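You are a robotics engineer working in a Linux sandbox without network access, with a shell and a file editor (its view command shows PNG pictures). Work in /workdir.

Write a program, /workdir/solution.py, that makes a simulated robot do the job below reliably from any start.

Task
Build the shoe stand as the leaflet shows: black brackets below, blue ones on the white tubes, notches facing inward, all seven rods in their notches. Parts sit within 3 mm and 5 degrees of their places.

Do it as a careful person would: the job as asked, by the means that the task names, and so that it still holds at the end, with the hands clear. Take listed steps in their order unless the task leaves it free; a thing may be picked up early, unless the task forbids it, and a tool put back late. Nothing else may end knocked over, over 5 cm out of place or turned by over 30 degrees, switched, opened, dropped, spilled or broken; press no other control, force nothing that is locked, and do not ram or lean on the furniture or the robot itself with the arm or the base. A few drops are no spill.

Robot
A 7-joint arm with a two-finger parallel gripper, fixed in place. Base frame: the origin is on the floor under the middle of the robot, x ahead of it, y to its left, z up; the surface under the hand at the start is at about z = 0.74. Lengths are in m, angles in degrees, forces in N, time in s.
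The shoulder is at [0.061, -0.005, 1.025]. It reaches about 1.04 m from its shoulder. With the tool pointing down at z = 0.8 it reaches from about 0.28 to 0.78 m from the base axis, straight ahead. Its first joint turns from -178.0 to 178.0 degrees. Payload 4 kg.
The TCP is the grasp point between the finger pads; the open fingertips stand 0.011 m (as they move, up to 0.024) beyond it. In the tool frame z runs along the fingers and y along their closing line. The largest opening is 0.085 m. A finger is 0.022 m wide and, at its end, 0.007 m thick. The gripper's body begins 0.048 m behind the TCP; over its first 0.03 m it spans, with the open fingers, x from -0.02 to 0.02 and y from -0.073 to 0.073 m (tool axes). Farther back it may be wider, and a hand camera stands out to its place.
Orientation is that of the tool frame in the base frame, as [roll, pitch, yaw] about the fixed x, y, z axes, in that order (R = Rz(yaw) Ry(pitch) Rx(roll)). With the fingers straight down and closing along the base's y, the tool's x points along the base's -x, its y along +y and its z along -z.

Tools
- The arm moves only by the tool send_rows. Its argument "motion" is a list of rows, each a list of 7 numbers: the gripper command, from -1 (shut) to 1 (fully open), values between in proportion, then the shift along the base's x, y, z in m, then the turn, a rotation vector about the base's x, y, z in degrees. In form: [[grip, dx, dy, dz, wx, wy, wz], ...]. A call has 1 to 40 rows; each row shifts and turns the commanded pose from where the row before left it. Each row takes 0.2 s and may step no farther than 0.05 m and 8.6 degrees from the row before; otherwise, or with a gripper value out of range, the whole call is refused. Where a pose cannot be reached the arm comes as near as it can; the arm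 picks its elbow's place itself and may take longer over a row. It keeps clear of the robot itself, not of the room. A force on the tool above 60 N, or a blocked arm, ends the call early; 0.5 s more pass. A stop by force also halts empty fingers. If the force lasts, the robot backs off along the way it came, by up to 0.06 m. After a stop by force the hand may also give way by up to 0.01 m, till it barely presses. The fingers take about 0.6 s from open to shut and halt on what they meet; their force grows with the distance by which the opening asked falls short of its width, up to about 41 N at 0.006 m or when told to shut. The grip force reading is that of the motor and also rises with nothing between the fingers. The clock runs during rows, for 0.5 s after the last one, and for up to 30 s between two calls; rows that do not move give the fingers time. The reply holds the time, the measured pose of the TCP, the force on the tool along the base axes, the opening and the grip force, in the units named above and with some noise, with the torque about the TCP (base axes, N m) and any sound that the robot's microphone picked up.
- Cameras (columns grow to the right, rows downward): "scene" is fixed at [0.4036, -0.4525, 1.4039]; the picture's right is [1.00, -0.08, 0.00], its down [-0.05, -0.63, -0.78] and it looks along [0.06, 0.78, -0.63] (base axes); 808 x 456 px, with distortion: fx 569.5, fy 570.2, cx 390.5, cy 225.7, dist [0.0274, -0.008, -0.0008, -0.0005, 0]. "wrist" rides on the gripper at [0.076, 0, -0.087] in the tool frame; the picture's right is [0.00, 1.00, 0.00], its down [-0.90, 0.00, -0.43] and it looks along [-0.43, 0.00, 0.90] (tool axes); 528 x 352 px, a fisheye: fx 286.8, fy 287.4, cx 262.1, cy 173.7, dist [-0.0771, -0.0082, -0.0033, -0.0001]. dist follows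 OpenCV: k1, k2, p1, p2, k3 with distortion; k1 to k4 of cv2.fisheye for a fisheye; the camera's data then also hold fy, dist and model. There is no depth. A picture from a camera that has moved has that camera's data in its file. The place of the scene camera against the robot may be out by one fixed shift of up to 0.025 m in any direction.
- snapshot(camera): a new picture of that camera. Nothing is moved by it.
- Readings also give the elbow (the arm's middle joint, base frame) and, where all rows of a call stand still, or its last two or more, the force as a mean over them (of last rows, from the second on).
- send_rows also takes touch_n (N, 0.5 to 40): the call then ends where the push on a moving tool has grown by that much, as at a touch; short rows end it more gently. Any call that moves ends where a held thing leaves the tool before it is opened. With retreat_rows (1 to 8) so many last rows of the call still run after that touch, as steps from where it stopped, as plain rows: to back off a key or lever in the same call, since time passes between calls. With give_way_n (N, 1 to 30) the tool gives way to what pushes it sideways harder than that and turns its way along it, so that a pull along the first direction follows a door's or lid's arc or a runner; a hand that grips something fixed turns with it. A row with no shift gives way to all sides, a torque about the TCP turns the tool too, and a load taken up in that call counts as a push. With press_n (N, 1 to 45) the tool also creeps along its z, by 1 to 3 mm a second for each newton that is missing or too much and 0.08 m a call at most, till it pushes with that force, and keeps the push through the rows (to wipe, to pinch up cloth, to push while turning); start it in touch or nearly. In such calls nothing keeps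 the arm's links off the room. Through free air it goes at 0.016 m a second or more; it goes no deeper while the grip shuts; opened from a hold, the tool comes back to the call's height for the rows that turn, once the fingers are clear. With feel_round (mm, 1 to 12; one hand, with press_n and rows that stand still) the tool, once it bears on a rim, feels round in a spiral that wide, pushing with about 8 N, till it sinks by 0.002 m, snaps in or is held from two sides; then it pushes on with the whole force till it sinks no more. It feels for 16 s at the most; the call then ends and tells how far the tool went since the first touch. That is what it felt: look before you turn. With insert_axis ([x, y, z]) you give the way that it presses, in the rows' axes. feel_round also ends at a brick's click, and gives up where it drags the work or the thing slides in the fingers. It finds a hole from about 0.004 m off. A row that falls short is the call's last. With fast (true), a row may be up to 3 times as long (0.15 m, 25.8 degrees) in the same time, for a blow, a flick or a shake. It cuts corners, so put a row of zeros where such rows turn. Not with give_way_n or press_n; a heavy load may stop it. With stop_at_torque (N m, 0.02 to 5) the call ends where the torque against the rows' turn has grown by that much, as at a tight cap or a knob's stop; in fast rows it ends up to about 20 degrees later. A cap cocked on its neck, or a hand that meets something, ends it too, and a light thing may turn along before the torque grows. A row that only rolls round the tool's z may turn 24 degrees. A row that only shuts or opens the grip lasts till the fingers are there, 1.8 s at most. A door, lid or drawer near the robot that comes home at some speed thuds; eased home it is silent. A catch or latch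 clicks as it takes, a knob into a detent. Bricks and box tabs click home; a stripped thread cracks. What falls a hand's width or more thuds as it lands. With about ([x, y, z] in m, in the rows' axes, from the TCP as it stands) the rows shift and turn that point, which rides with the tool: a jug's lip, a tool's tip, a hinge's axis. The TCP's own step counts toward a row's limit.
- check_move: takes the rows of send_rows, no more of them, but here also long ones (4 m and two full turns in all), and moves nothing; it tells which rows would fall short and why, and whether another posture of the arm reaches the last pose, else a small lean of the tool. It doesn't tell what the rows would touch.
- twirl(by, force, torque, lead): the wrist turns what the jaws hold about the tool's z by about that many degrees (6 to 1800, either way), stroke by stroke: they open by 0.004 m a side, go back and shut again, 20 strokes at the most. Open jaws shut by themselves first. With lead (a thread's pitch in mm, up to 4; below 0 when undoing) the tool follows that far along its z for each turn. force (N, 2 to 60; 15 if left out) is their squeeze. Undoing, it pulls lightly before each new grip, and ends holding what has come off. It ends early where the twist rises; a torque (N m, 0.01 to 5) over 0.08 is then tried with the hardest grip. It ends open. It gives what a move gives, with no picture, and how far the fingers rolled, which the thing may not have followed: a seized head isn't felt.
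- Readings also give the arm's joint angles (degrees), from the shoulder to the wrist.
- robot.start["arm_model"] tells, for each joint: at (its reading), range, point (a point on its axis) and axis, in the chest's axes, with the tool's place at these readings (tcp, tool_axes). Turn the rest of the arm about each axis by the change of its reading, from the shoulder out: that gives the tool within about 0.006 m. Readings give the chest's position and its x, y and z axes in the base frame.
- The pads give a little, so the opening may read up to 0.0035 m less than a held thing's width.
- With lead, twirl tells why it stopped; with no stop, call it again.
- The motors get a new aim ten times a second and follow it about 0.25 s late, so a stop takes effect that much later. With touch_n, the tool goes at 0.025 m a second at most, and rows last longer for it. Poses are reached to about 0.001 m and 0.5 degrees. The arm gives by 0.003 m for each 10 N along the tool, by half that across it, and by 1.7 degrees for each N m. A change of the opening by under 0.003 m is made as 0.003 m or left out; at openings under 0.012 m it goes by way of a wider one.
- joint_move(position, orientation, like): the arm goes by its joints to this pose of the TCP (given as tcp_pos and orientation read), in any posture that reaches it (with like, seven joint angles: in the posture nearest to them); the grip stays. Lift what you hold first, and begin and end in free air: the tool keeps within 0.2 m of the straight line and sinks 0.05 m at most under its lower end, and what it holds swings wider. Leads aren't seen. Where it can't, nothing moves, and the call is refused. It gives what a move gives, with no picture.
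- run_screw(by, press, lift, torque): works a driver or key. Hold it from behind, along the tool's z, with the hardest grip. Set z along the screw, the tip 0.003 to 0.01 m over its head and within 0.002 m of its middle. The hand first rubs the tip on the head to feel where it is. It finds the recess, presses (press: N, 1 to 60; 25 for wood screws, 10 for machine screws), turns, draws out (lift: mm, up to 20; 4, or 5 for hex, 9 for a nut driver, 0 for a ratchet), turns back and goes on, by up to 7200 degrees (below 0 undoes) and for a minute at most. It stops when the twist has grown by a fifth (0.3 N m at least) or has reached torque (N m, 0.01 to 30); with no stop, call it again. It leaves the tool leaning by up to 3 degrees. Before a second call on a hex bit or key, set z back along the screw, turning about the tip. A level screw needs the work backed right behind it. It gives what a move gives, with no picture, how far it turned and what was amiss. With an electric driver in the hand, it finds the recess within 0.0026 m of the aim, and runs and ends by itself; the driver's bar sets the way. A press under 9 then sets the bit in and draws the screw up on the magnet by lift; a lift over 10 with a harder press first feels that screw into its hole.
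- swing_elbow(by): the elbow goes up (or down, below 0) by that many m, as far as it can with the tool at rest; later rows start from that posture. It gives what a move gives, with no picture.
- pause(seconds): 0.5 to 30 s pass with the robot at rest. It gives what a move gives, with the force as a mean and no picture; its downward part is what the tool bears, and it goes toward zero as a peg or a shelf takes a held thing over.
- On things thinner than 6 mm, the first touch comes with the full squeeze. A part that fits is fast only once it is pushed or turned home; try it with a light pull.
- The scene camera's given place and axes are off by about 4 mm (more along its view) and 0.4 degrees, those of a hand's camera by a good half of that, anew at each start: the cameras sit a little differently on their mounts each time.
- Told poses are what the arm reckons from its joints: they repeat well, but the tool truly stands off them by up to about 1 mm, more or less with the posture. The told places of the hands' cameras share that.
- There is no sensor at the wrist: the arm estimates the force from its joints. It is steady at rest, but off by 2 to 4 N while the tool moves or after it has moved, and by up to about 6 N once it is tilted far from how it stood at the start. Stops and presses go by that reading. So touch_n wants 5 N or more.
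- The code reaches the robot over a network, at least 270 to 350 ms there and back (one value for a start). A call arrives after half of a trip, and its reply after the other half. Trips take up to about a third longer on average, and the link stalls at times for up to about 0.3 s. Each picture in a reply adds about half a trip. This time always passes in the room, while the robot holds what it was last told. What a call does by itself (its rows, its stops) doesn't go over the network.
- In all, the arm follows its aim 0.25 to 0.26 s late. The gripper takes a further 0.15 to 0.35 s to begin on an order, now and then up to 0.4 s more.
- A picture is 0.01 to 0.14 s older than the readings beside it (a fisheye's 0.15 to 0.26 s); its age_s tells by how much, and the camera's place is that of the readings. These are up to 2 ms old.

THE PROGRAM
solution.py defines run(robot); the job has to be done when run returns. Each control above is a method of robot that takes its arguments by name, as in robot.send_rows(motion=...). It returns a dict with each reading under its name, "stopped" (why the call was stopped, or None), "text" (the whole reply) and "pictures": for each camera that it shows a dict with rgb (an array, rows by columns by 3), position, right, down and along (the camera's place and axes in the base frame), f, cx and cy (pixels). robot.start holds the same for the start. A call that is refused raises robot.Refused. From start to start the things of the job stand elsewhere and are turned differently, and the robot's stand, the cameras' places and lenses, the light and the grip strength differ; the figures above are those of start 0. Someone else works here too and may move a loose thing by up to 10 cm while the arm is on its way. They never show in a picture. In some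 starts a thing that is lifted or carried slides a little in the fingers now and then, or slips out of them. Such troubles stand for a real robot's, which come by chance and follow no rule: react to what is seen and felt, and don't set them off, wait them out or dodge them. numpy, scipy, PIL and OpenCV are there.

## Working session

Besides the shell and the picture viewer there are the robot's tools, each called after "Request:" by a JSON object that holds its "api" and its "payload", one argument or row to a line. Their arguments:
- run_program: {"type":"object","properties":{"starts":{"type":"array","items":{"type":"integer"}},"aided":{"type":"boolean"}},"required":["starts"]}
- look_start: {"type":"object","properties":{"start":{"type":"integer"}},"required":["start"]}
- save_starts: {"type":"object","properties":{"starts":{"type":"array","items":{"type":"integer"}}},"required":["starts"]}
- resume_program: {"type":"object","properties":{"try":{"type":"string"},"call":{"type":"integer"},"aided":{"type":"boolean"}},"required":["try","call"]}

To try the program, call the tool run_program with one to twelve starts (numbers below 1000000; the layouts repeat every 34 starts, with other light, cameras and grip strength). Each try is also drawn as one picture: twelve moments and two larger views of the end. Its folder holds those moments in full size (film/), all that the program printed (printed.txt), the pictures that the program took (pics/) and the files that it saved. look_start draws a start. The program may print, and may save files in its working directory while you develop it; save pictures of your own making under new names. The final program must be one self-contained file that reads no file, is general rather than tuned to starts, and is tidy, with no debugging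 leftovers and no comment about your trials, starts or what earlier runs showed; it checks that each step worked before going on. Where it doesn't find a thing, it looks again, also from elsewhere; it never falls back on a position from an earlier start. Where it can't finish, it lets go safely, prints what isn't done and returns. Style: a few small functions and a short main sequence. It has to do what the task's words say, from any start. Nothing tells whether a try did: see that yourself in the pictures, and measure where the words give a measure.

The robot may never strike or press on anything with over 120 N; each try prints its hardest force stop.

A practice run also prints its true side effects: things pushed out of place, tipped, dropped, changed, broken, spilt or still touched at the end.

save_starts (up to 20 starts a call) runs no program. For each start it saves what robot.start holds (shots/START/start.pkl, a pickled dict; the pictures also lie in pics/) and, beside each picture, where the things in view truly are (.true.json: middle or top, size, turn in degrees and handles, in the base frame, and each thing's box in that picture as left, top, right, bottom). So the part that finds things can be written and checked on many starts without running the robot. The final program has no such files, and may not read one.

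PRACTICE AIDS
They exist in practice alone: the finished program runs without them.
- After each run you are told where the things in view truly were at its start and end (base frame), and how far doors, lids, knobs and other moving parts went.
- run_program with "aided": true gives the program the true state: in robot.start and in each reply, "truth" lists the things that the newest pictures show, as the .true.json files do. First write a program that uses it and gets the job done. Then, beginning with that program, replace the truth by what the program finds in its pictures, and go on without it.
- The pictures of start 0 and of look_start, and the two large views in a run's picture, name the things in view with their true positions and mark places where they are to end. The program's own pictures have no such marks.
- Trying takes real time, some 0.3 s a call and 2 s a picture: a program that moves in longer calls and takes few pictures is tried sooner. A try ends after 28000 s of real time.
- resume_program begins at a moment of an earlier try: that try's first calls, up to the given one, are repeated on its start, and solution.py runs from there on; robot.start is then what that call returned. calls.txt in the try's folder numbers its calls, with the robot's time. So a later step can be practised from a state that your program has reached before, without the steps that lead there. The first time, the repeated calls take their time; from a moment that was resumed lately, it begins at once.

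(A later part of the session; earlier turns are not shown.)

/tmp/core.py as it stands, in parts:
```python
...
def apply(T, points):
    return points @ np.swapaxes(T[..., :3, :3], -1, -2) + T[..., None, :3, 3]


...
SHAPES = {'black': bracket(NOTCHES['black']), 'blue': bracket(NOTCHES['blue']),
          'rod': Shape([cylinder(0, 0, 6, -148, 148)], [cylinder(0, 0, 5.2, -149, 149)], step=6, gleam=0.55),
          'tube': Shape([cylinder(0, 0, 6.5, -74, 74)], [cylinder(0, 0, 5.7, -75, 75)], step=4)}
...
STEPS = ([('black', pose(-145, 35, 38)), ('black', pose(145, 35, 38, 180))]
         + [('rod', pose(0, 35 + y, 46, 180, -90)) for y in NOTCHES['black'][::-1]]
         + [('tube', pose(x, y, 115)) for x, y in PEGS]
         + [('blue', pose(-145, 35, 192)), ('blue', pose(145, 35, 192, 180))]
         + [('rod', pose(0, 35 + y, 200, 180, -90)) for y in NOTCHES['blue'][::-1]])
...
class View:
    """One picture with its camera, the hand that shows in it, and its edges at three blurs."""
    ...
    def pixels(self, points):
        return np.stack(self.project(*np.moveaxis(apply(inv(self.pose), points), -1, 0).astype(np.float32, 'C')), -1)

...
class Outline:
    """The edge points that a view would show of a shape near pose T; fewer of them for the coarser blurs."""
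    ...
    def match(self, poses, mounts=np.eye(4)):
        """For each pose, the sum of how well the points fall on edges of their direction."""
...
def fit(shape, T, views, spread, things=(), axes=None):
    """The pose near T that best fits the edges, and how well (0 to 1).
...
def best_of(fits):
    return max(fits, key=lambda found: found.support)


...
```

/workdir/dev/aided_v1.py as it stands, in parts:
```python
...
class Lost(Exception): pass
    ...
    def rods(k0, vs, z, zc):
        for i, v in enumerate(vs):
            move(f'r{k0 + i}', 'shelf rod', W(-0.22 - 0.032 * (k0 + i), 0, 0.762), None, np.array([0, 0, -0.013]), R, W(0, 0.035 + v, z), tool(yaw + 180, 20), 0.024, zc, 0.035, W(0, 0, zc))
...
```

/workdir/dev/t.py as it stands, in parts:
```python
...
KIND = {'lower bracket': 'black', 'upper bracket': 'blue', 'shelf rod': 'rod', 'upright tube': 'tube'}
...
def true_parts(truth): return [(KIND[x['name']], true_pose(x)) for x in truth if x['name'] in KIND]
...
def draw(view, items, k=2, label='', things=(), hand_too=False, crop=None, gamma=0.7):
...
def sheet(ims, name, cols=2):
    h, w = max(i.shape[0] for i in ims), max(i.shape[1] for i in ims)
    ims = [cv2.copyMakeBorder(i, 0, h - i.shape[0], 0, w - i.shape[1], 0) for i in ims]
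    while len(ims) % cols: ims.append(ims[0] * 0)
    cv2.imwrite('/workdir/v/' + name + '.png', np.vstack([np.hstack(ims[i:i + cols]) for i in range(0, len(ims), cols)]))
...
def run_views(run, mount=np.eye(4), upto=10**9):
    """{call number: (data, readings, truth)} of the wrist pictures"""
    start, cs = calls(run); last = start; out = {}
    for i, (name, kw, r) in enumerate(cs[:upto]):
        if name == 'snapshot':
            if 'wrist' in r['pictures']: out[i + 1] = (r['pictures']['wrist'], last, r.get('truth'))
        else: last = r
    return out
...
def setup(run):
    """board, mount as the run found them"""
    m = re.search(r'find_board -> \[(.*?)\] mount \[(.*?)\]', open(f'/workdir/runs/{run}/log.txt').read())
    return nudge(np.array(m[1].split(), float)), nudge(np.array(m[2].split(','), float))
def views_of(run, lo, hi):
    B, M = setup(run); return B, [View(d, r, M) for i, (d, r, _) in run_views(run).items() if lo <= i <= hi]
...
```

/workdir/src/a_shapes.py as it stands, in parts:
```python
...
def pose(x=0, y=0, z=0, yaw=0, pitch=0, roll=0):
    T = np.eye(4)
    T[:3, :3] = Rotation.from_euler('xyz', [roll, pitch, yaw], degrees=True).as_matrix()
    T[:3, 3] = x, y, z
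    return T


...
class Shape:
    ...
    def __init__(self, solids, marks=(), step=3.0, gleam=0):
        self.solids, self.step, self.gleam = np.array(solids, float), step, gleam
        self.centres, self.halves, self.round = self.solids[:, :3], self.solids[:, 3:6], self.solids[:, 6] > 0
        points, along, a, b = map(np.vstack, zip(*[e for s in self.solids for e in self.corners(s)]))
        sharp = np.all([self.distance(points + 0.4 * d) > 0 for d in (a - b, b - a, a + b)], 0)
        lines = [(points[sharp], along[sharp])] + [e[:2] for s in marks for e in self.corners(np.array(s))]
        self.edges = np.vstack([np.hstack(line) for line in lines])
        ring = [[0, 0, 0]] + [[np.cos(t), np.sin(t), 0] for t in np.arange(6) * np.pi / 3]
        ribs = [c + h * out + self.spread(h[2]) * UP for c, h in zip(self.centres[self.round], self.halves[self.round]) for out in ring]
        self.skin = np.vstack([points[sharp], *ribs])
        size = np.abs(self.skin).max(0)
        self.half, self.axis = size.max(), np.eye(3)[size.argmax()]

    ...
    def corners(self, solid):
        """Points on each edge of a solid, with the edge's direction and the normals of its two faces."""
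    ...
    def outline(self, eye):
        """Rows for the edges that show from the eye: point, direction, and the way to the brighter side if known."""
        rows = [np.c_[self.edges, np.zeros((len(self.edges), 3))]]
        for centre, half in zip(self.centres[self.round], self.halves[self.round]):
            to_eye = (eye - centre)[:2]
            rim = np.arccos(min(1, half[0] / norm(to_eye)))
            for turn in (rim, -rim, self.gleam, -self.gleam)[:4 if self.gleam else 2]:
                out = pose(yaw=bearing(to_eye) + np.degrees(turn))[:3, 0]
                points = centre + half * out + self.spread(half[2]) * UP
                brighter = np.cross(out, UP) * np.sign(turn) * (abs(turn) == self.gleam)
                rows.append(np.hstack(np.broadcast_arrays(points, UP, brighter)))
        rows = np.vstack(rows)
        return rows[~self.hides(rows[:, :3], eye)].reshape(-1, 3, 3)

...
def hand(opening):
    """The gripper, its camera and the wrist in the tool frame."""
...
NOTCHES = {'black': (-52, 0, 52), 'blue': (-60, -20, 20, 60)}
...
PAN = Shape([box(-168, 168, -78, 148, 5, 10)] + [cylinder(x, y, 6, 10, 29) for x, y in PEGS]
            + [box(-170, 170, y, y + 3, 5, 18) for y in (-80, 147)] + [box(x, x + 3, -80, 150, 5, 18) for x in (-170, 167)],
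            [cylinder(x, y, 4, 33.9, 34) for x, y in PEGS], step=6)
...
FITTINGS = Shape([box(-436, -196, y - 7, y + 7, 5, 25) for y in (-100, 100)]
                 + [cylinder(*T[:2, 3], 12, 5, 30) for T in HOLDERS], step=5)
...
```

```bash
cd /workdir && f=runs/012_start13/log.txt; grep -E "^\[331 .*fit (rod|tube)" $f | head -28 | cut -c20-150; echo; grep -E "^\[(16[0-4]|17[0-6]) " runs/012_start16/log.txt | cut -c1-170 | grep -v "fit pan" | tail -22; grep -B22 -m1 "tidy" runs/012_start16/log.txt | cut -c1-170 | grep -v "fit pan" | tail -12
```

```text
  fit rod 6 v [ 0.5 87.7 45.5] ax[ 0.3 89.9] moved [-0.5 -1.  -0.1  0.2  0.1  0. ] q 0.26 s 86 
  fit rod 6 v [-2.9 80.5 31.4] ax[ 0.3 90.9] moved [-14.6   6.1  -3.5   0.2  -0.9   0. ] q 0.40 s 165 
  fit rod 6 v [ 2.7 87.7 45.8] ax[ 0.3 89.8] moved [-0.2 -1.   2.1  0.3  0.2 -0. ] q 0.27 s 93 
  fit rod 6 v [-5.  83.  24.5] ax[-0.3 89.2] moved [-21.5   3.7  -5.6  -0.3   0.8   0. ] q 0.40 s 147 
  fit rod 6 v [-0.2 35.  46.1] ax[ 0. 90.] moved [ 0.1 -0.3 -0.7 -0.  -0.  -0. ] q 0.42 s 272 
  fit rod 6 v [-0.4 35.  46.2] ax[-0. 90.] moved [ 0.2 -0.3 -0.9 -0.   0.  -0. ] q 0.41 s 272 
  fit rod 6 v [-0.5 35.  46.2] ax[-0.  89.9] moved [ 0.2 -0.3 -1.  -0.   0.1 -0. ] q 0.41 s 271 
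  fit rod 6 v [-3.5 34.  49.7] ax[-0.2 89.9] moved [ 3.7  0.7 -4.  -0.3  0.1 -0. ] q 0.37 s 242 
  fit rod 6 v [ -0.4 -17.2  45.9] ax[ 0.1 90.1] moved [-0.1 -0.2 -0.8  0.1 -0.1  0. ] q 0.42 s 302 
  fit rod 6 v [ -0.6 -17.2  45.9] ax[ 0.1 90.1] moved [-0.1 -0.2 -1.   0.1 -0.1  0. ] q 0.42 s 301 
  fit rod 6 v [ -0.6 -17.2  45.9] ax[ 0.1 90.1] moved [-0.1 -0.2 -1.   0.  -0.1  0. ] q 0.42 s 302 
  fit rod 6 v [ -0.6 -17.2  46. ] ax[ 0.1 90.1] moved [-0.  -0.2 -1.   0.  -0.1 -0. ] q 0.42 s 301 
  fit tube 6 v [-144.5  124.5  114.9] ax[148.9   0.1] moved [-0.1  0.1 -0.1 -0.1  0.1  0. ] q 0.27 s 13 
  fit tube 6 v [-144.6  124.4  114.7] ax[146.4   0.5] moved [-0.1  0.2 -0.3 -0.3  0.4 -0. ] q 0.27 s 13 
  fit tube 6 v [-144.6  124.5  137.3] ax[-54.3   0. ] moved [-0.   0.2 22.3  0.  -0.  -0. ] q 0.33 s 31 
  fit tube 6 v [-131.4  136.2  116.7] ax[-48.8   0.3] moved [  7.9 -15.6   1.7   0.1  -0.2  -0. ] q 0.19 s 15 
  fit tube 6 v [-144.2  -55.7  114.9] ax[-2.5  0. ] moved [-0.3  0.1 -0.1  0.  -0.   0. ] q 0.40 s 14 
  fit tube 6 v [-143.4  -55.8  109.3] ax[-73.    0.2] moved [-0.9 -0.4 -5.7 -0.1 -0.2 -0. ] q 0.43 s 16 
  fit tube 6 v [-144.2  -55.6   92.4] ax[-83.    0.1] moved [ -0.2   0.1 -22.6  -0.1  -0.1   0. ] q 0.45 s 17 
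  fit tube 6 v [-134.9  -56.9  116.2] ax[-10.7   3.3] moved [-7.7 -5.6  1.2  1.8 -2.7 -0. ] q 0.29 s 18 
  fit tube 6 v [145.2 -55.5 114.9] ax[5.7 0. ] moved [-0.3  0.3 -0.1  0.   0.  -0. ] q 0.34 s 37 
  fit tube 6 v [145.2 -55.5 110.9] ax[-30.9   0.2] moved [-0.3  0.3 -4.1  0.2 -0.1 -0. ] q 0.35 s 38 
  fit tube 6 v [145.2 -55.5 119. ] ax[-41.2   0.2] moved [-0.3  0.4  4.   0.1 -0.1 -0. ] q 0.36 s 41 
  fit tube 6 v [145.3 -55.4 111. ] ax[-20.9   0.4] moved [-0.2  0.3 -4.   0.4 -0.  -0. ] q 0.34 s 37 
  fit tube 6 v [145.3 124.5 114.9] ax[-72.6   0.1] moved [-0.3  0.2 -0.1  0.1 -0.1  0. ] q 0.29 s 25 
  fit tube 6 v [145.4 124.6 114.6] ax[-78.9   0.5] moved [-0.2  0.1 -0.4  0.2 -0.5  0. ] q 0.30 s 26 
  fit tube 6 v [145.3 124.5 131.3] ax[-77.7   0.2] moved [-0.3  0.2 16.3  0.1 -0.2  0. ] q 0.29 s 24 
  fit tube 6 v [145.4 124.6 114.3] ax[-87.1   0.5] moved [-0.2  0.1 -0.7  0.2 -0.5 -0. ] q 0.30 s 26 

[164 t310 c102]       fit tube 2 v [228.1 124.9  81.1] ax[-53.9   0.2] moved [-0.  -0.2  0.1  0.1 -0.1 -0. ] q 0.50 s 85 
[164 t310 c102]       fit tube 2 v [228.2 126.2  82.5] ax[-78.2   0.9] moved [ 1.2  0.2  1.5  0.4 -0.8  0. ] q 0.52 s 87 
[164 t310 c102]       fit tube 2 v [228.2 125.5  83.3] ax[-51.3   0.2] moved [ 0.5 -0.1  2.3  0.2 -0.1  0. ] q 0.51 s 88 
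[164 t310 c102]       fit tube 2 v [225.  118.6  82.8] ax[62.3  5.7] moved [-7.   1.2  1.8  1.2  5.6 -0. ] q 0.54 s 98 
[164 t310 c102] tidy ['tube']
[170 t321 c105]       fit tube 2 v [224.8 118.2  82.7] ax[63.8  5.6] moved [ 0.3  0.3 -0.1  0.1  0.1  0. ] q 0.26 s 35 
[170 t321 c105]       fit tube 2 v [226.8 124.5  83.1] ax[9.  0.7] moved [-3.2 -5.2  0.9 -4.3  3.1 -0. ] q 0.54 s 94 
[170 t321 c105]       fit tube 2 v [225.2 118.3  81.7] ax[63.9  5.6] moved [-0.2  0.2 -1.1  0.   0.2  0. ] q 0.27 s 37 
[170 t321 c105]       fit tube 2 v [227.1 124.6  83.2] ax[4.1 0.5] moved [-3.5 -5.2  1.  -4.3  3.4 -0. ] q 0.54 s 95 
[176 t330 c105]       fit tube 2 v [228.1 125.   81. ] ax[-34.7   0.3] moved [ 0.  -0.1  0.   0.3 -0.1 -0. ] q 0.49 s 81 
[176 t330 c105]       fit tube 2 v [227.9 125.3  80.1] ax[-55.    0.8] moved [ 0.3  0.2 -0.9  0.6 -0.5  0. ] q 0.50 s 83 
[176 t330 c105]       fit tube 2 v [228.  125.1  81. ] ax[-38.5   0.5] moved [ 0.1  0.1 -0.   0.4 -0.2  0. ] q 0.49 s 82 
[176 t330 c106]       fit tube 2 v [225.1 118.3  80. ] ax[60.3  5.3] moved [-7.2  1.  -1.   1.4  5.2 -0. ] q 0.52 s 94 
[176 t330 c106] tidy ['tube']
[37 t93 c84] place black [-145.   35.   38.] rpy[-0.  0. -0.] w 21.1 tool [-145.    35.1   49.9] rpy[180.  -20.3  90. ]
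[41 t99 c84]       fit black 1 v [-144.8   33.7   92.7] rpy[-0.3  0.1  0.2] moved [-0.4 -0.2  0.3  0.   0.1  0. ] q 0.49 s 72 HAND
[41 t99 c84]       fit black 1 v [-144.7   33.4   93.4] rpy[-1.5  0.1  0.2] moved [-0.4 -0.2  0.9 -0.   1.3  0. ] q 0.53 s 78 HAND
[41 t99 c84]       fit black 1 v [-144.7   33.4   93.4] rpy[-1.5  0.1  0.2] moved [-0.4 -0.2  0.9 -0.   1.3  0. ] q 0.53 s 78 HAND
[43 t105 c84]    rows 18 ['touch_n'] [-144.3   35.3   49.5] F [1.3, 0.8, 1.8] w 0.0208 stopped in row 17: touch; the commanded pose now lies on the row's line, as far alo
[43 t105 c84] release 
[48 t110 c84]       fit black 2 v [-144.6   35.1   37.4] rpy[0.2 0.3 0. ] moved [ 0.4  0.1 -0.6  0.2  0.3  0. ] q 0.46 s 215 
[48 t110 c84]       fit black 2 v [-144.6   33.7   33.3] rpy[0.5 0.2 0. ] moved [ 0.4 -1.3 -4.7  0.5  0.2  0. ] q 0.40 s 180 
[48 t110 c84]       fit black 2 v [-141.9   35.1   38. ] rpy[  0.1  -0.7 179.9] moved [-3.1 -0.1 -0.   0.1 -0.7 -0.1] q 0.35 s 148 
[48 t110 c85]       fit black 2 v [-142.1   35.4   38. ] rpy[ -1.1  -1.7 180. ] moved [-2.9 -0.4  0.  -1.1 -1.7 -0.1] q 0.41 s 226 
[48 t110 c85] release -> black [-142.1   35.4   38. ] rpy[ -1.1  -1.7 180. ] pan [0. 0. 0.] rpy[-0.  0. -0.] undone 15
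[48 t110 c85] tidy ['black']
```

```bash
cd /workdir/dev && cat > t21.py <<'E'
from t import *
run='012_start13'
B,views=views_of(run,318,331)
views=views[-6:]
things=[(SHAPES[k],B@T) for k,T in STEPS]
ims=[]
for v in views[1:5]:
    c=v.pixels(apply(B,np.array([0,87,46.])))[0]
    x0,y0=int(np.clip(c[0]-130,0,268)),int(np.clip(c[1]-60,0,232))
    oth=things[:2]+things[3:]
    o=Outline(v,2,*things[2],oth)
    ims.append(draw(v,[],k=4,crop=(x0,y0,x0+260,y0+120)))
    ims.append(draw(v,[things[2]],k=4,things=oth,crop=(x0,y0,x0+260,y0+120),label=f'{o.match(things[2][1][None])[0]/max(1,o.count):.2f} n{o.count}'))
sheet(ims,'rear',2)
E
python t21.py
```

```text
(no output)
```

View /workdir/v/rear.png

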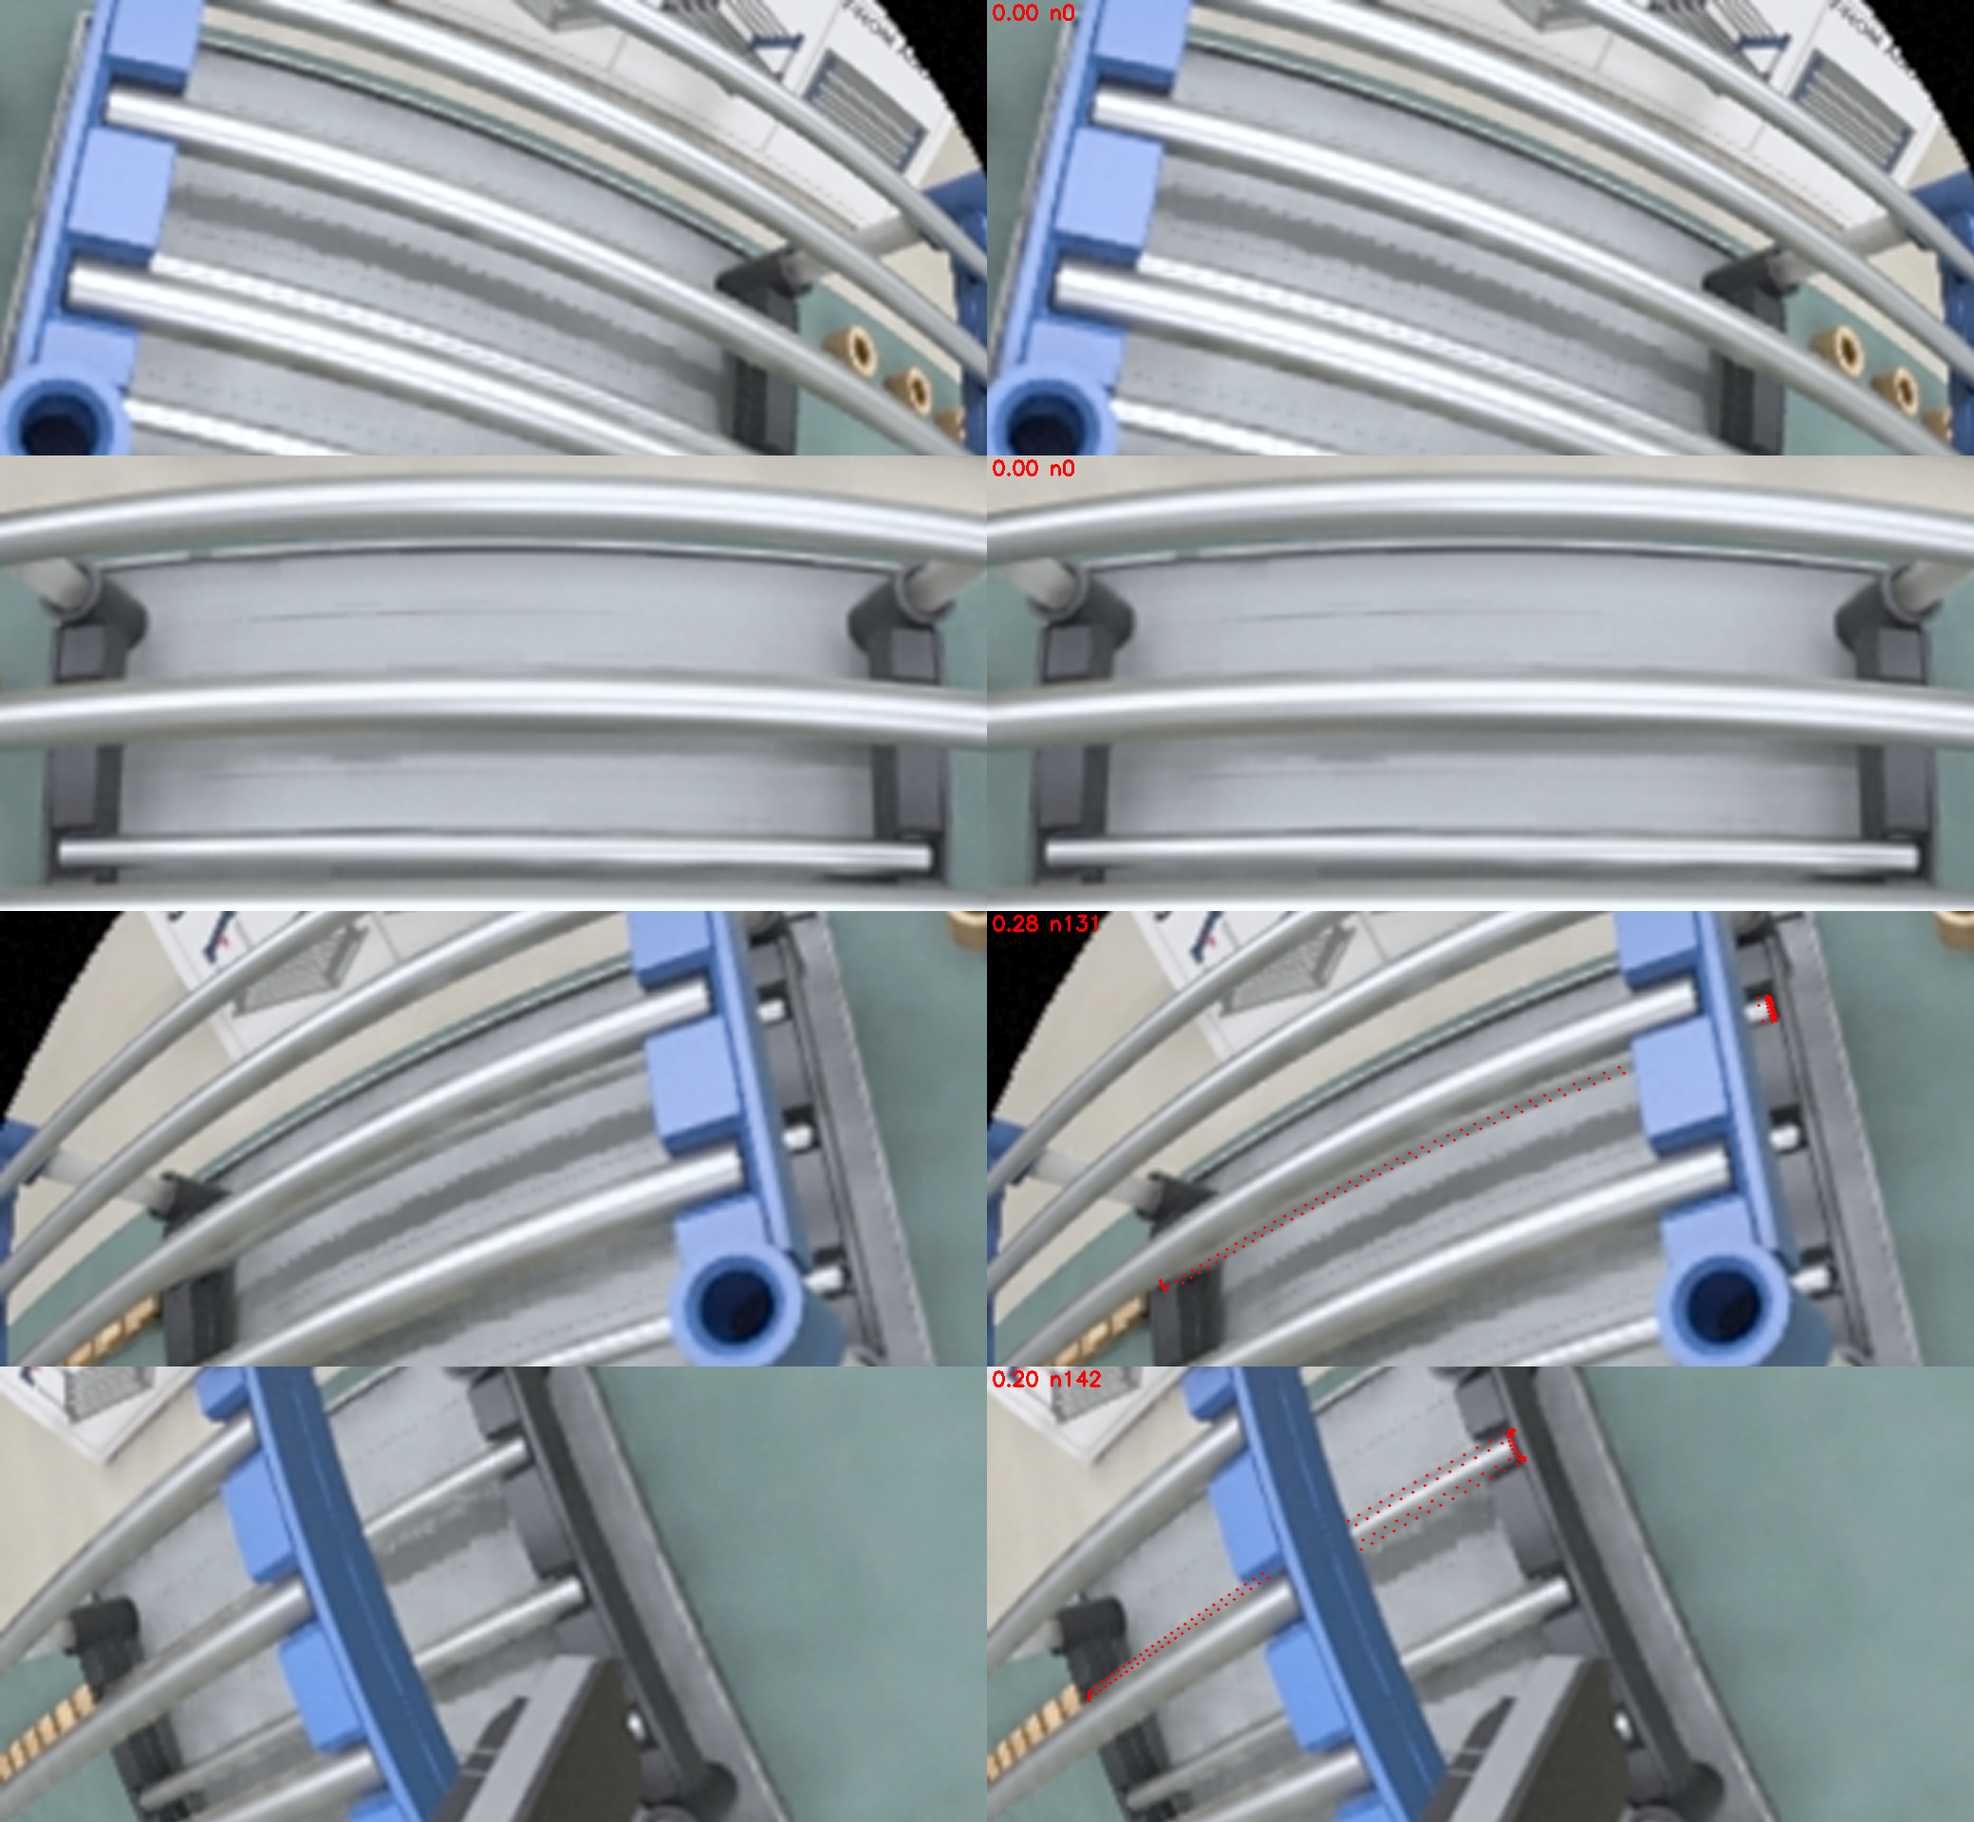

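```bash
cd /workdir
cat > dev/t22.py <<'E'
from t import *
# notch direction margins: right vs flipped, on recorded close pairs and surveys
res={}
for run in sys.argv[1:]:
    B,M=setup(run); rv=run_views(run,upto=300)
    log=open(f'/workdir/runs/{run}/log.txt').read()
    groups=[]
    for m in re.finditer(r'^\[(\d+) [^\]]*\]\s+fit (black|blue) (\d+) v', log, re.M):
        g=(int(m[1]),int(m[3]))
        if g not in groups and g[1] in (2,6) and g[0]<300: groups.append(g)
    for end,n in groups[:9]:
        ks=[k for k in rv if k<=end][-n:]
        views=[View(rv[k][0],rv[k][1],M) for k in ks]
        tr=rv[ks[0 if n==2 else 4]][2]; parts=true_parts(tr); tilts=[x['tilt'] for x in tr if x['name'] in KIND]
        for i,(kind,T) in enumerate(parts):
            if kind not in NOTCHES or tilts[i]>1: continue
            if n==2 and norm((views[-1].hand[1]-T)[:2,3])>25: continue
            things=[(FITTINGS,B),(PAN,B)]+[(SHAPES[k],S) for j,(k,S) in enumerate(parts) if j!=i]
            a,b=[best_of(fit(SHAPES[kind],S,views,sp,things) for sp in sps) for S,sps in ((T,[[1,1,1,.6,.6,.6]]),(T@pose(yaw=180),[[1,1,1,.6,.6,.6],[5,5,4,2,10,2]]))]
            res.setdefault((kind,n),[]).append((a.quality,a.quality-b.quality,(a.support-b.support)/a.support,norm((a.pose-T)[:3,3])))
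for k,v in sorted(res.items()):
    v=np.array(v)*100; print(k,len(v),'q',np.percentile(v[:,0],[0,50]),'dq',np.percentile(v[:,1],[0,10,50]),'ds%',np.percentile(v[:,2],[0,10,50]),'err',np.percentile(v[:,3],[50,100])/100)
E
cd dev; python t22.py 012_start16 012_start8 012_start9 012_start11 012_start13 011_start3 &
sleep 3; cd /workdir; python - <<'E'
a=open('src/a_shapes.py').read()
a=a.replace('''        lines = [(points[sharp], along[sharp])] + [e[:2] for s in marks for e in self.corners(np.array(s))]
        self.edges = np.vstack([np.hstack(line) for line in lines])
''','''        lines = [np.stack([points, along, a, b], 1)[sharp]] + [np.stack(e, 1) for s in marks for e in self.corners(np.array(s))]
        self.edges = np.vstack(lines)
''')
a=a.replace('''        rows = [np.c_[self.edges, np.zeros((len(self.edges), 3))]]
''','''        sight = eye - self.edges[:, 0]
        facing = np.einsum('ijk,ik->ji', self.edges[:, 2:], sight).max(0) > 0.1 * norm(sight, axis=1)
        rows = [(self.edges[facing, :3] * [[1], [1], [0]]).reshape(-1, 9)]
''')
open('src/a_shapes.py','w').write(a)
E
cd dev; python t22.py 012_start16 012_start8 012_start9 012_start11 012_start13 011_start3 > /tmp/new.txt; wait; echo NEW; cat /tmp/new.txt
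```

```text
('black', 2) 32 q [ 0.  44.6] dq [0.  0.  9.2] ds% [nan nan nan] err [0.7 1.9]
('black', 6) 18 q [30.3 32.7] dq [3.3 3.6 6.2] ds% [19.4 20.1 26.6] err [1.5 3. ]
('blue', 2) 18 q [49.  54.2] dq [3.5 6.8 9.4] ds% [-16.1   0.1  13.6] err [0.9 1.7]
('blue', 6) 17 q [31.1 37.2] dq [2.4 3.1 7.7] ds% [14.1 15.4 29.3] err [1.6 2.6]
NEW
('black', 2) 32 q [ 0.  46.4] dq [ 0.   0.  11.6] ds% [nan nan nan] err [0.7 1.9]
('black', 6) 18 q [30.4 32.9] dq [3.1 3.4 7. ] ds% [19.2 19.7 25.5] err [1.4 2.9]
('blue', 2) 18 q [49.4 55.1] dq [11.3 11.9 14. ] ds% [25.7 26.8 31.8] err [0.9 1.7]
('blue', 6) 17 q [31.6 38.2] dq [3.6 3.9 8.4] ds% [24.5 25.3 28.8] err [1.6 2.6]/workdir/dev/t22.py:20: RuntimeWarning: invalid value encountered in scalar divide
  res.setdefault((kind,n),[]).append((a.quality,a.quality-b.quality,(a.support-b.support)/a.support,norm((a.pose-T)[:3,3])))
/workdir/dev/t22.py:20: RuntimeWarning: invalid value encountered in scalar divide
  res.setdefault((kind,n),[]).append((a.quality,a.quality-b.quality,(a.support-b.support)/a.support,norm((a.pose-T)[:3,3])))
```

```bash
cd /workdir/dev; sed -i 's/            res.setdefault/            if a.quality>0.25: res.setdefault/' t22.py; python t22.py 012_start16 012_start8 012_start9 012_start11 012_start13 011_start3 | grep "2)"; cd ..; grep -E "^\[(2[89]|[3-9][0-9]|1[0-4][0-9]) " runs/012_start12/log.txt | grep -v " fit " | cut -c1-210 | head -60
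```

```text
('black', 2) 25 q [39.5 47.5] dq [ 8.2 10.1 11.9] ds% [28.  29.3 33.6] err [0.8 1.9]
('blue', 2) 18 q [49.4 55.1] dq [11.3 11.9 14. ] ds% [25.7 26.8 31.8] err [0.9 1.7]
[28 t45 c50] survey -> 15 parts, undone 15 pan [-0.  0.  0.] rpy[0. 0. 0.]
[28 t45 c50] tidy ['blue']
[33 t84 c53] pick blue [474.1  14.2  11.6] rpy[  1.3 -88.1 178.7] cost 20.0 tool [512.9 -75.8  29. ] rpy[-180.   -28.1  179.9]
[35 t91 c53]    rows 12 ['touch_n'] [512.8 -75.5  28.1] F [-1.3, -1.0, 1.3] w 0.0348 
[37 t94 c53] place blue [  70. -125.   34.] rpy[ 0.  0. 90.] w 22.3 tool [ -20.  -108.9   74.1] rpy[180.   59.9  90. ]
[39 t98 c53]    rows 20 [] [392.9 -97.1 229.1] F [-1.1, -1.4, -0.5] w 0.0 heard: thud stopped in row 5: the held thing left the tool; the commanded pose is now the measured one
[39 t98 c53] MISHAP in place stopped in row 5: the held thing left the tool; the commanded pose is now the measured one
[39 t98 c53] MISHAP in tidy stopped in row 5: the held thing left the tool; the commanded pose is now the measured one
[41 t101 c53] survey 
[55 t122 c64] survey -> 15 parts, undone 15 pan [-0.  0.  0.] rpy[0. 0. 0.]
[55 t122 c64] tidy ['blue']
[60 t142 c67] pick blue [409.8 -20.5  21.3] rpy[ -31.1  -86.6 -167. ] cost 20.0 tool [474.3  52.6  42. ] rpy[178.  -27.1 162.9]
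[62 t149 c67]    rows 12 ['touch_n'] [474.3  53.1  41.7] F [-1.8, -0.1, 2.5] w 0.0355 
[63 t151 c67] MISHAP in pick the fingers missed the blue
[63 t151 c67] MISHAP in tidy the fingers missed the blue
[65 t153 c67] survey 
[70 t164 c67]    rows 5 [] [-289.7  -50.7  285.2] F [-1.6, -2.1, 1.2] w 0.0852 stops so far: 1 stopped in row 1: the arm was blocked (arm near the robot's body); the commanded pose is now the measured one
[71 t165 c67]    rows 5 [] [-289.7  -50.7  285.7] F [-0.8, -1.4, 0.4] w 0.0852 stops so far: 2 stopped in row 1: the arm was blocked (arm near the robot's body); the commanded pose is now the measured one
[72 t166 c67]    rows 5 [] [-282.7  -53.8  285.7] F [-0.7, -0.9, 1.1] w 0.0852 stops so far: 3 stopped in row 2: the arm was blocked (arm near the robot's body); the commanded pose is now the measured one
[73 t167 c67]    rows 4 [] [-282.9  -53.9  284.8] F [-0.7, -2.0, -0.3] w 0.0852 stops so far: 4 stopped in row 2: the arm was blocked (arm near the robot's body); the commanded pose is now the measured one
[83 t180 c77] survey -> 15 parts, undone 15 pan [-0.  0.  0.] rpy[0. 0. 0.]
[83 t180 c77] tidy ['blue']
[88 t200 c80] tidy ['blue']
[94 t213 c83] pick blue [407.4 -21.7  18.7] rpy[ -64.6  -89.5 -131.3] cost 20.0 tool [470.   53.9  35.5] rpy[179.5 -29.8 164.3]
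[96 t220 c83]    rows 12 ['touch_n'] [470.1  52.9  34. ] F [-1.9, -1.6, 1.0] w 0.0355 stops so far: 4
[98 t223 c83] place blue [ -80. -125.   34.] rpy[  0.   0. -90.] w 22.3 tool [-170.  -139.8   74.1] rpy[-180.   60.  -90.]
[100 t230 c84]    rows 21 [] [ -57.3 -111.6  353.7] F [1.4, -2.5, 0.2] w 0.0223 out of reach, approached as far as the arm can: row 18 (row 18: the arm would meet the robot's body; short by 0.027 m and 6.0 degr
[100 t230 c84] MISHAP in place the arm fell short
[100 t230 c84] place blue [407.4 -21.7  18.7] rpy[ -64.6  -89.5 -131.3] w 22.3 tool [470.5  53.8  34.3] rpy[179.5 -29.8 164.3]
[105 t244 c84]    rows 18 ['touch_n'] [470.3  54.3  34.4] F [-2.3, -1.3, 1.5] w 0.0223 stops so far: 4 stopped in row 17: touch; the commanded pose now lies on the row's line, as far along as the tool got
[105 t244 c84] release 
[110 t249 c86] release -> blue [406.8 -21.   19.4] rpy[ -43.5  -88.9 -152.9] pan [-0.  0.  0.] rpy[0. 0. 0.] undone 15
[110 t249 c86] MISHAP in tidy the arm fell short
[111 t253 c86] survey 
[125 t275 c99] survey -> 15 parts, undone 15 pan [-0.  0.  0.] rpy[0. 0. 0.]
[125 t275 c99] tidy ['blue']
[130 t296 c102] tidy ['blue']
[136 t309 c105] pick blue [406.5 -20.8  18.8] rpy[ -64.8  -89.3 -131.7] cost 20.0 tool [469.8  54.2  35.9] rpy[179.3 -29.7 163.9]
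[138 t316 c105]    rows 12 ['touch_n'] [468.3  54.3  35.6] F [-2.5, -0.2, 1.6] w 0.0348 stops so far: 4
[140 t319 c105] place blue [ -80. -125.   34.] rpy[  0.   0. -90.] w 22.3 tool [-170.  -141.1   72.2] rpy[180.   60.1 -90. ]
[142 t327 c105]    rows 21 [] [ -54.  -114.1  352.1] F [0.5, -1.4, 0.6] w 0.0223 out of reach, approached as far as the arm can: row 18 (row 18: the arm would meet the robot's body; short by 0.03 m and 6.0 degr
[142 t327 c105] MISHAP in place the arm fell short
[142 t327 c105] place blue [406.5 -20.8  18.8] rpy[ -64.8  -89.3 -131.7] w 22.3 tool [468.5  54.5  36. ] rpy[179.3 -29.6 163.9]
[147 t340 c105]    rows 18 ['touch_n'] [468.9  54.8  35.9] F [-2.0, -1.7, 1.6] w 0.0223 stops so far: 4 stopped in row 17: touch; the commanded pose now lies on the row's line, as far along as the tool got
[147 t340 c105] release 
```

```bash
cd /workdir; f=runs/012_start16/log.txt; n=$(grep -n -m1 "would not go in" $f | cut -d: -f1); sed -n "$((n-75)),$((n+3))p" $f | grep -v " fit " | cut -c1-200 | tail -22; n=$(grep -n -m1 "missed the tube" $f | cut -d: -f1); sed -n "$((n-16)),$((n))p" $f | cut -c1-180; grep -E "^     (OFF|stray|MISSED)" $f | head -12
```

```text
[557 t999 c194] survey -> 15 parts, undone 2 pan [0. 0. 0.] rpy[-0.  0. -0.]
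     OFF rod [-380.     0.2   22. ] ax[-90.  90.] true [-377.8   16.2   21.7] yaw 90 tilt 45
[562 t1019 c195] pick rod [-380.     0.5   22. ] ax[-90.  90.] cost 0.0 tool [-380.     2.6   34.3] rpy[-180.  -20.   90.]
[564 t1024 c195]    rows 12 ['touch_n'] [-379.3    3.2   33.1] F [2.1, 0.7, 1.6] w 0.0243 
[566 t1027 c195] place rod [  0.  15. 200.] ax[-0. 90.] w 12.2 tool [ -2.6  15.  211.4] rpy[ 180.   -19.8 -180. ]
[571 t1039 c195]    rows 18 ['touch_n'] [ -2.5  15.4 197. ] F [1.3, 1.3, 1.7] w 0.0115 
[572 t1041 c195] MISHAP in place the rod would not go in
[572 t1041 c195] place rod [-380.     0.5   22. ] ax[-90.  90.] w 12.2 tool [-380.     3.1   33.4] rpy[-180.   -19.8   90. ]
[576 t1052 c195]    rows 18 ['touch_n'] [-379.8    2.3   35.7] F [2.7, 0.9, 3.9] w 0.0122 stopped in row 16: touch; the commanded pose now lies on the row's line, as far along as the tool got
[576 t1052 c195] release 
[826 t1555 c301]       fit tube 2 v [289.  134.1  76.5] ax[84.9  5.7] moved [10.  -2.5 -4.5 -1.   5.6 -0. ] q 0.48 s 80 
[826 t1555 c301]       fit tube 2 v [284.4 126.6 -32.3] ax[131.6   0.2] moved [   1.7    0.  -113.3   -0.1    0.1   -0. ] q 0.51 s 61 
[826 t1555 c301]       fit tube 2 v [288.8 143.5  78.1] ax[-102.9    0.4] moved [19.1  0.1 -2.9  0.  -0.4 -0. ] q 0.26 s 38 
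[826 t1555 c301] release -> tube [289.  134.1  76.5] ax[84.9  5.7] pan [0. 0. 0.] rpy[-0.  0. -0.] undone 9
[826 t1555 c301] tidy ['rod', 'tube', 'tube', 'tube', 'blue']
[831 t1563 c303]       fit tube 2 v [289.2 136.7  76.1] ax[85.   6.4] moved [ 2.6  0.5 -0.1 -0.1  0.7  0. ] q 0.22 s 21 
[831 t1563 c303]       fit tube 2 v [289.2 136.5  72.3] ax[83.8 10.1] moved [ 2.8  0.5 -3.9 -0.6  4.4 -0. ] q 0.31 s 49 
[831 t1563 c303]       fit tube 2 v [285.1 123.3 -19.6] ax[89.5  5.6] moved [ -2.    2.6 -96.7  -0.4  -0.2   0. ] q 0.55 s 67 
[831 t1563 c303]       fit tube 2 v [285.8 134.2  71.5] ax[77.7 12.7] moved [-0.2  3.2 -5.   0.4  7.1 -0. ] q 0.51 s 83 
[831 t1563 c304] tidy ['rod', 'tube', 'tube', 'tube', 'blue']
[837 t1572 c306]       fit tube 2 v [286.4 134.3  71.3] ax[77.4 12.6] moved [ 0.6 -0.3 -0.1  0.1 -0.  -0. ] q 0.37 s 54 
[837 t1572 c306]       fit tube 2 v [287.6 135.3  70.9] ax[76.1 12.1] moved [ 2.1 -0.4 -0.2  0.6 -0.3 -0. ] q 0.21 s 16 
[837 t1572 c306]       fit tube 2 v [280.9 111.1 -35.2] ax[77.6 12.8] moved [   0.4    0.1 -109.3   -0.     0.1   -0. ] q 0.72 s 63 
[837 t1572 c306]       fit tube 2 v [285.9 135.2  68.6] ax[76.5 11.2] moved [ 1.3  1.  -2.6  1.  -1.  -0. ] q 0.36 s 51 
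[837 t1572 c306] pick tube [286.4 134.3  71.3] ax[77.4 12.6] cost 0.0 tool [289.3 147.  129.9] rpy[173.1  -9.4  46.1]
[839 t1577 c306]    rows 12 ['touch_n'] [289.2 147.8 129.9] F [1.7, 0.0, 1.0] w 0.0301 
[840 t1579 c306] MISHAP in pick the fingers missed the tube
     OFF rod [-380.     0.2   22. ] ax[-90.  90.] true [-377.8   16.2   21.7] yaw 90 tilt 45
     OFF rod [ 6.7 87.  47.4] ax[ 0.  89.7] true [-0.2 86.8 45.7] yaw 180 tilt 0
     OFF tube [-145.5  124.4  143.2] ax[29.9  0. ] true [-145.2  124.3  114.7] yaw 30 tilt 0
     OFF tube [-139.2  -55.   117.9] ax[136.6   3.5] true [-145.2  -55.3  114.7] yaw 30 tilt 0
     MISSED tube true [-145.2  124.3  114.7] yaw 30 tilt 0
     OFF tube [-145.2  124.1  142.8] ax[-168.     0.1] true [-145.2  124.3  114.7] yaw 30 tilt 0
     OFF tube [-139.8  -55.5   89.7] ax[138.3   3.2] true [-145.2  -55.3  114.7] yaw 30 tilt 0
     MISSED tube true [-145.2  124.3  114.7] yaw 30 tilt 0
     MISSED tube true [322.9  87.5  12.7] yaw -178 tilt 90
     OFF tube [-145.1  124.   142.4] ax[179.2   0.1] true [-145.2  124.3  114.7] yaw 30 tilt 0
     OFF tube [-140.7  -55.8   89.5] ax[140.1   3. ] true [-145.2  -55.3  114.7] yaw 30 tilt 0
     MISSED tube true [-145.2  124.3  114.7] yaw 30 tilt 0
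```

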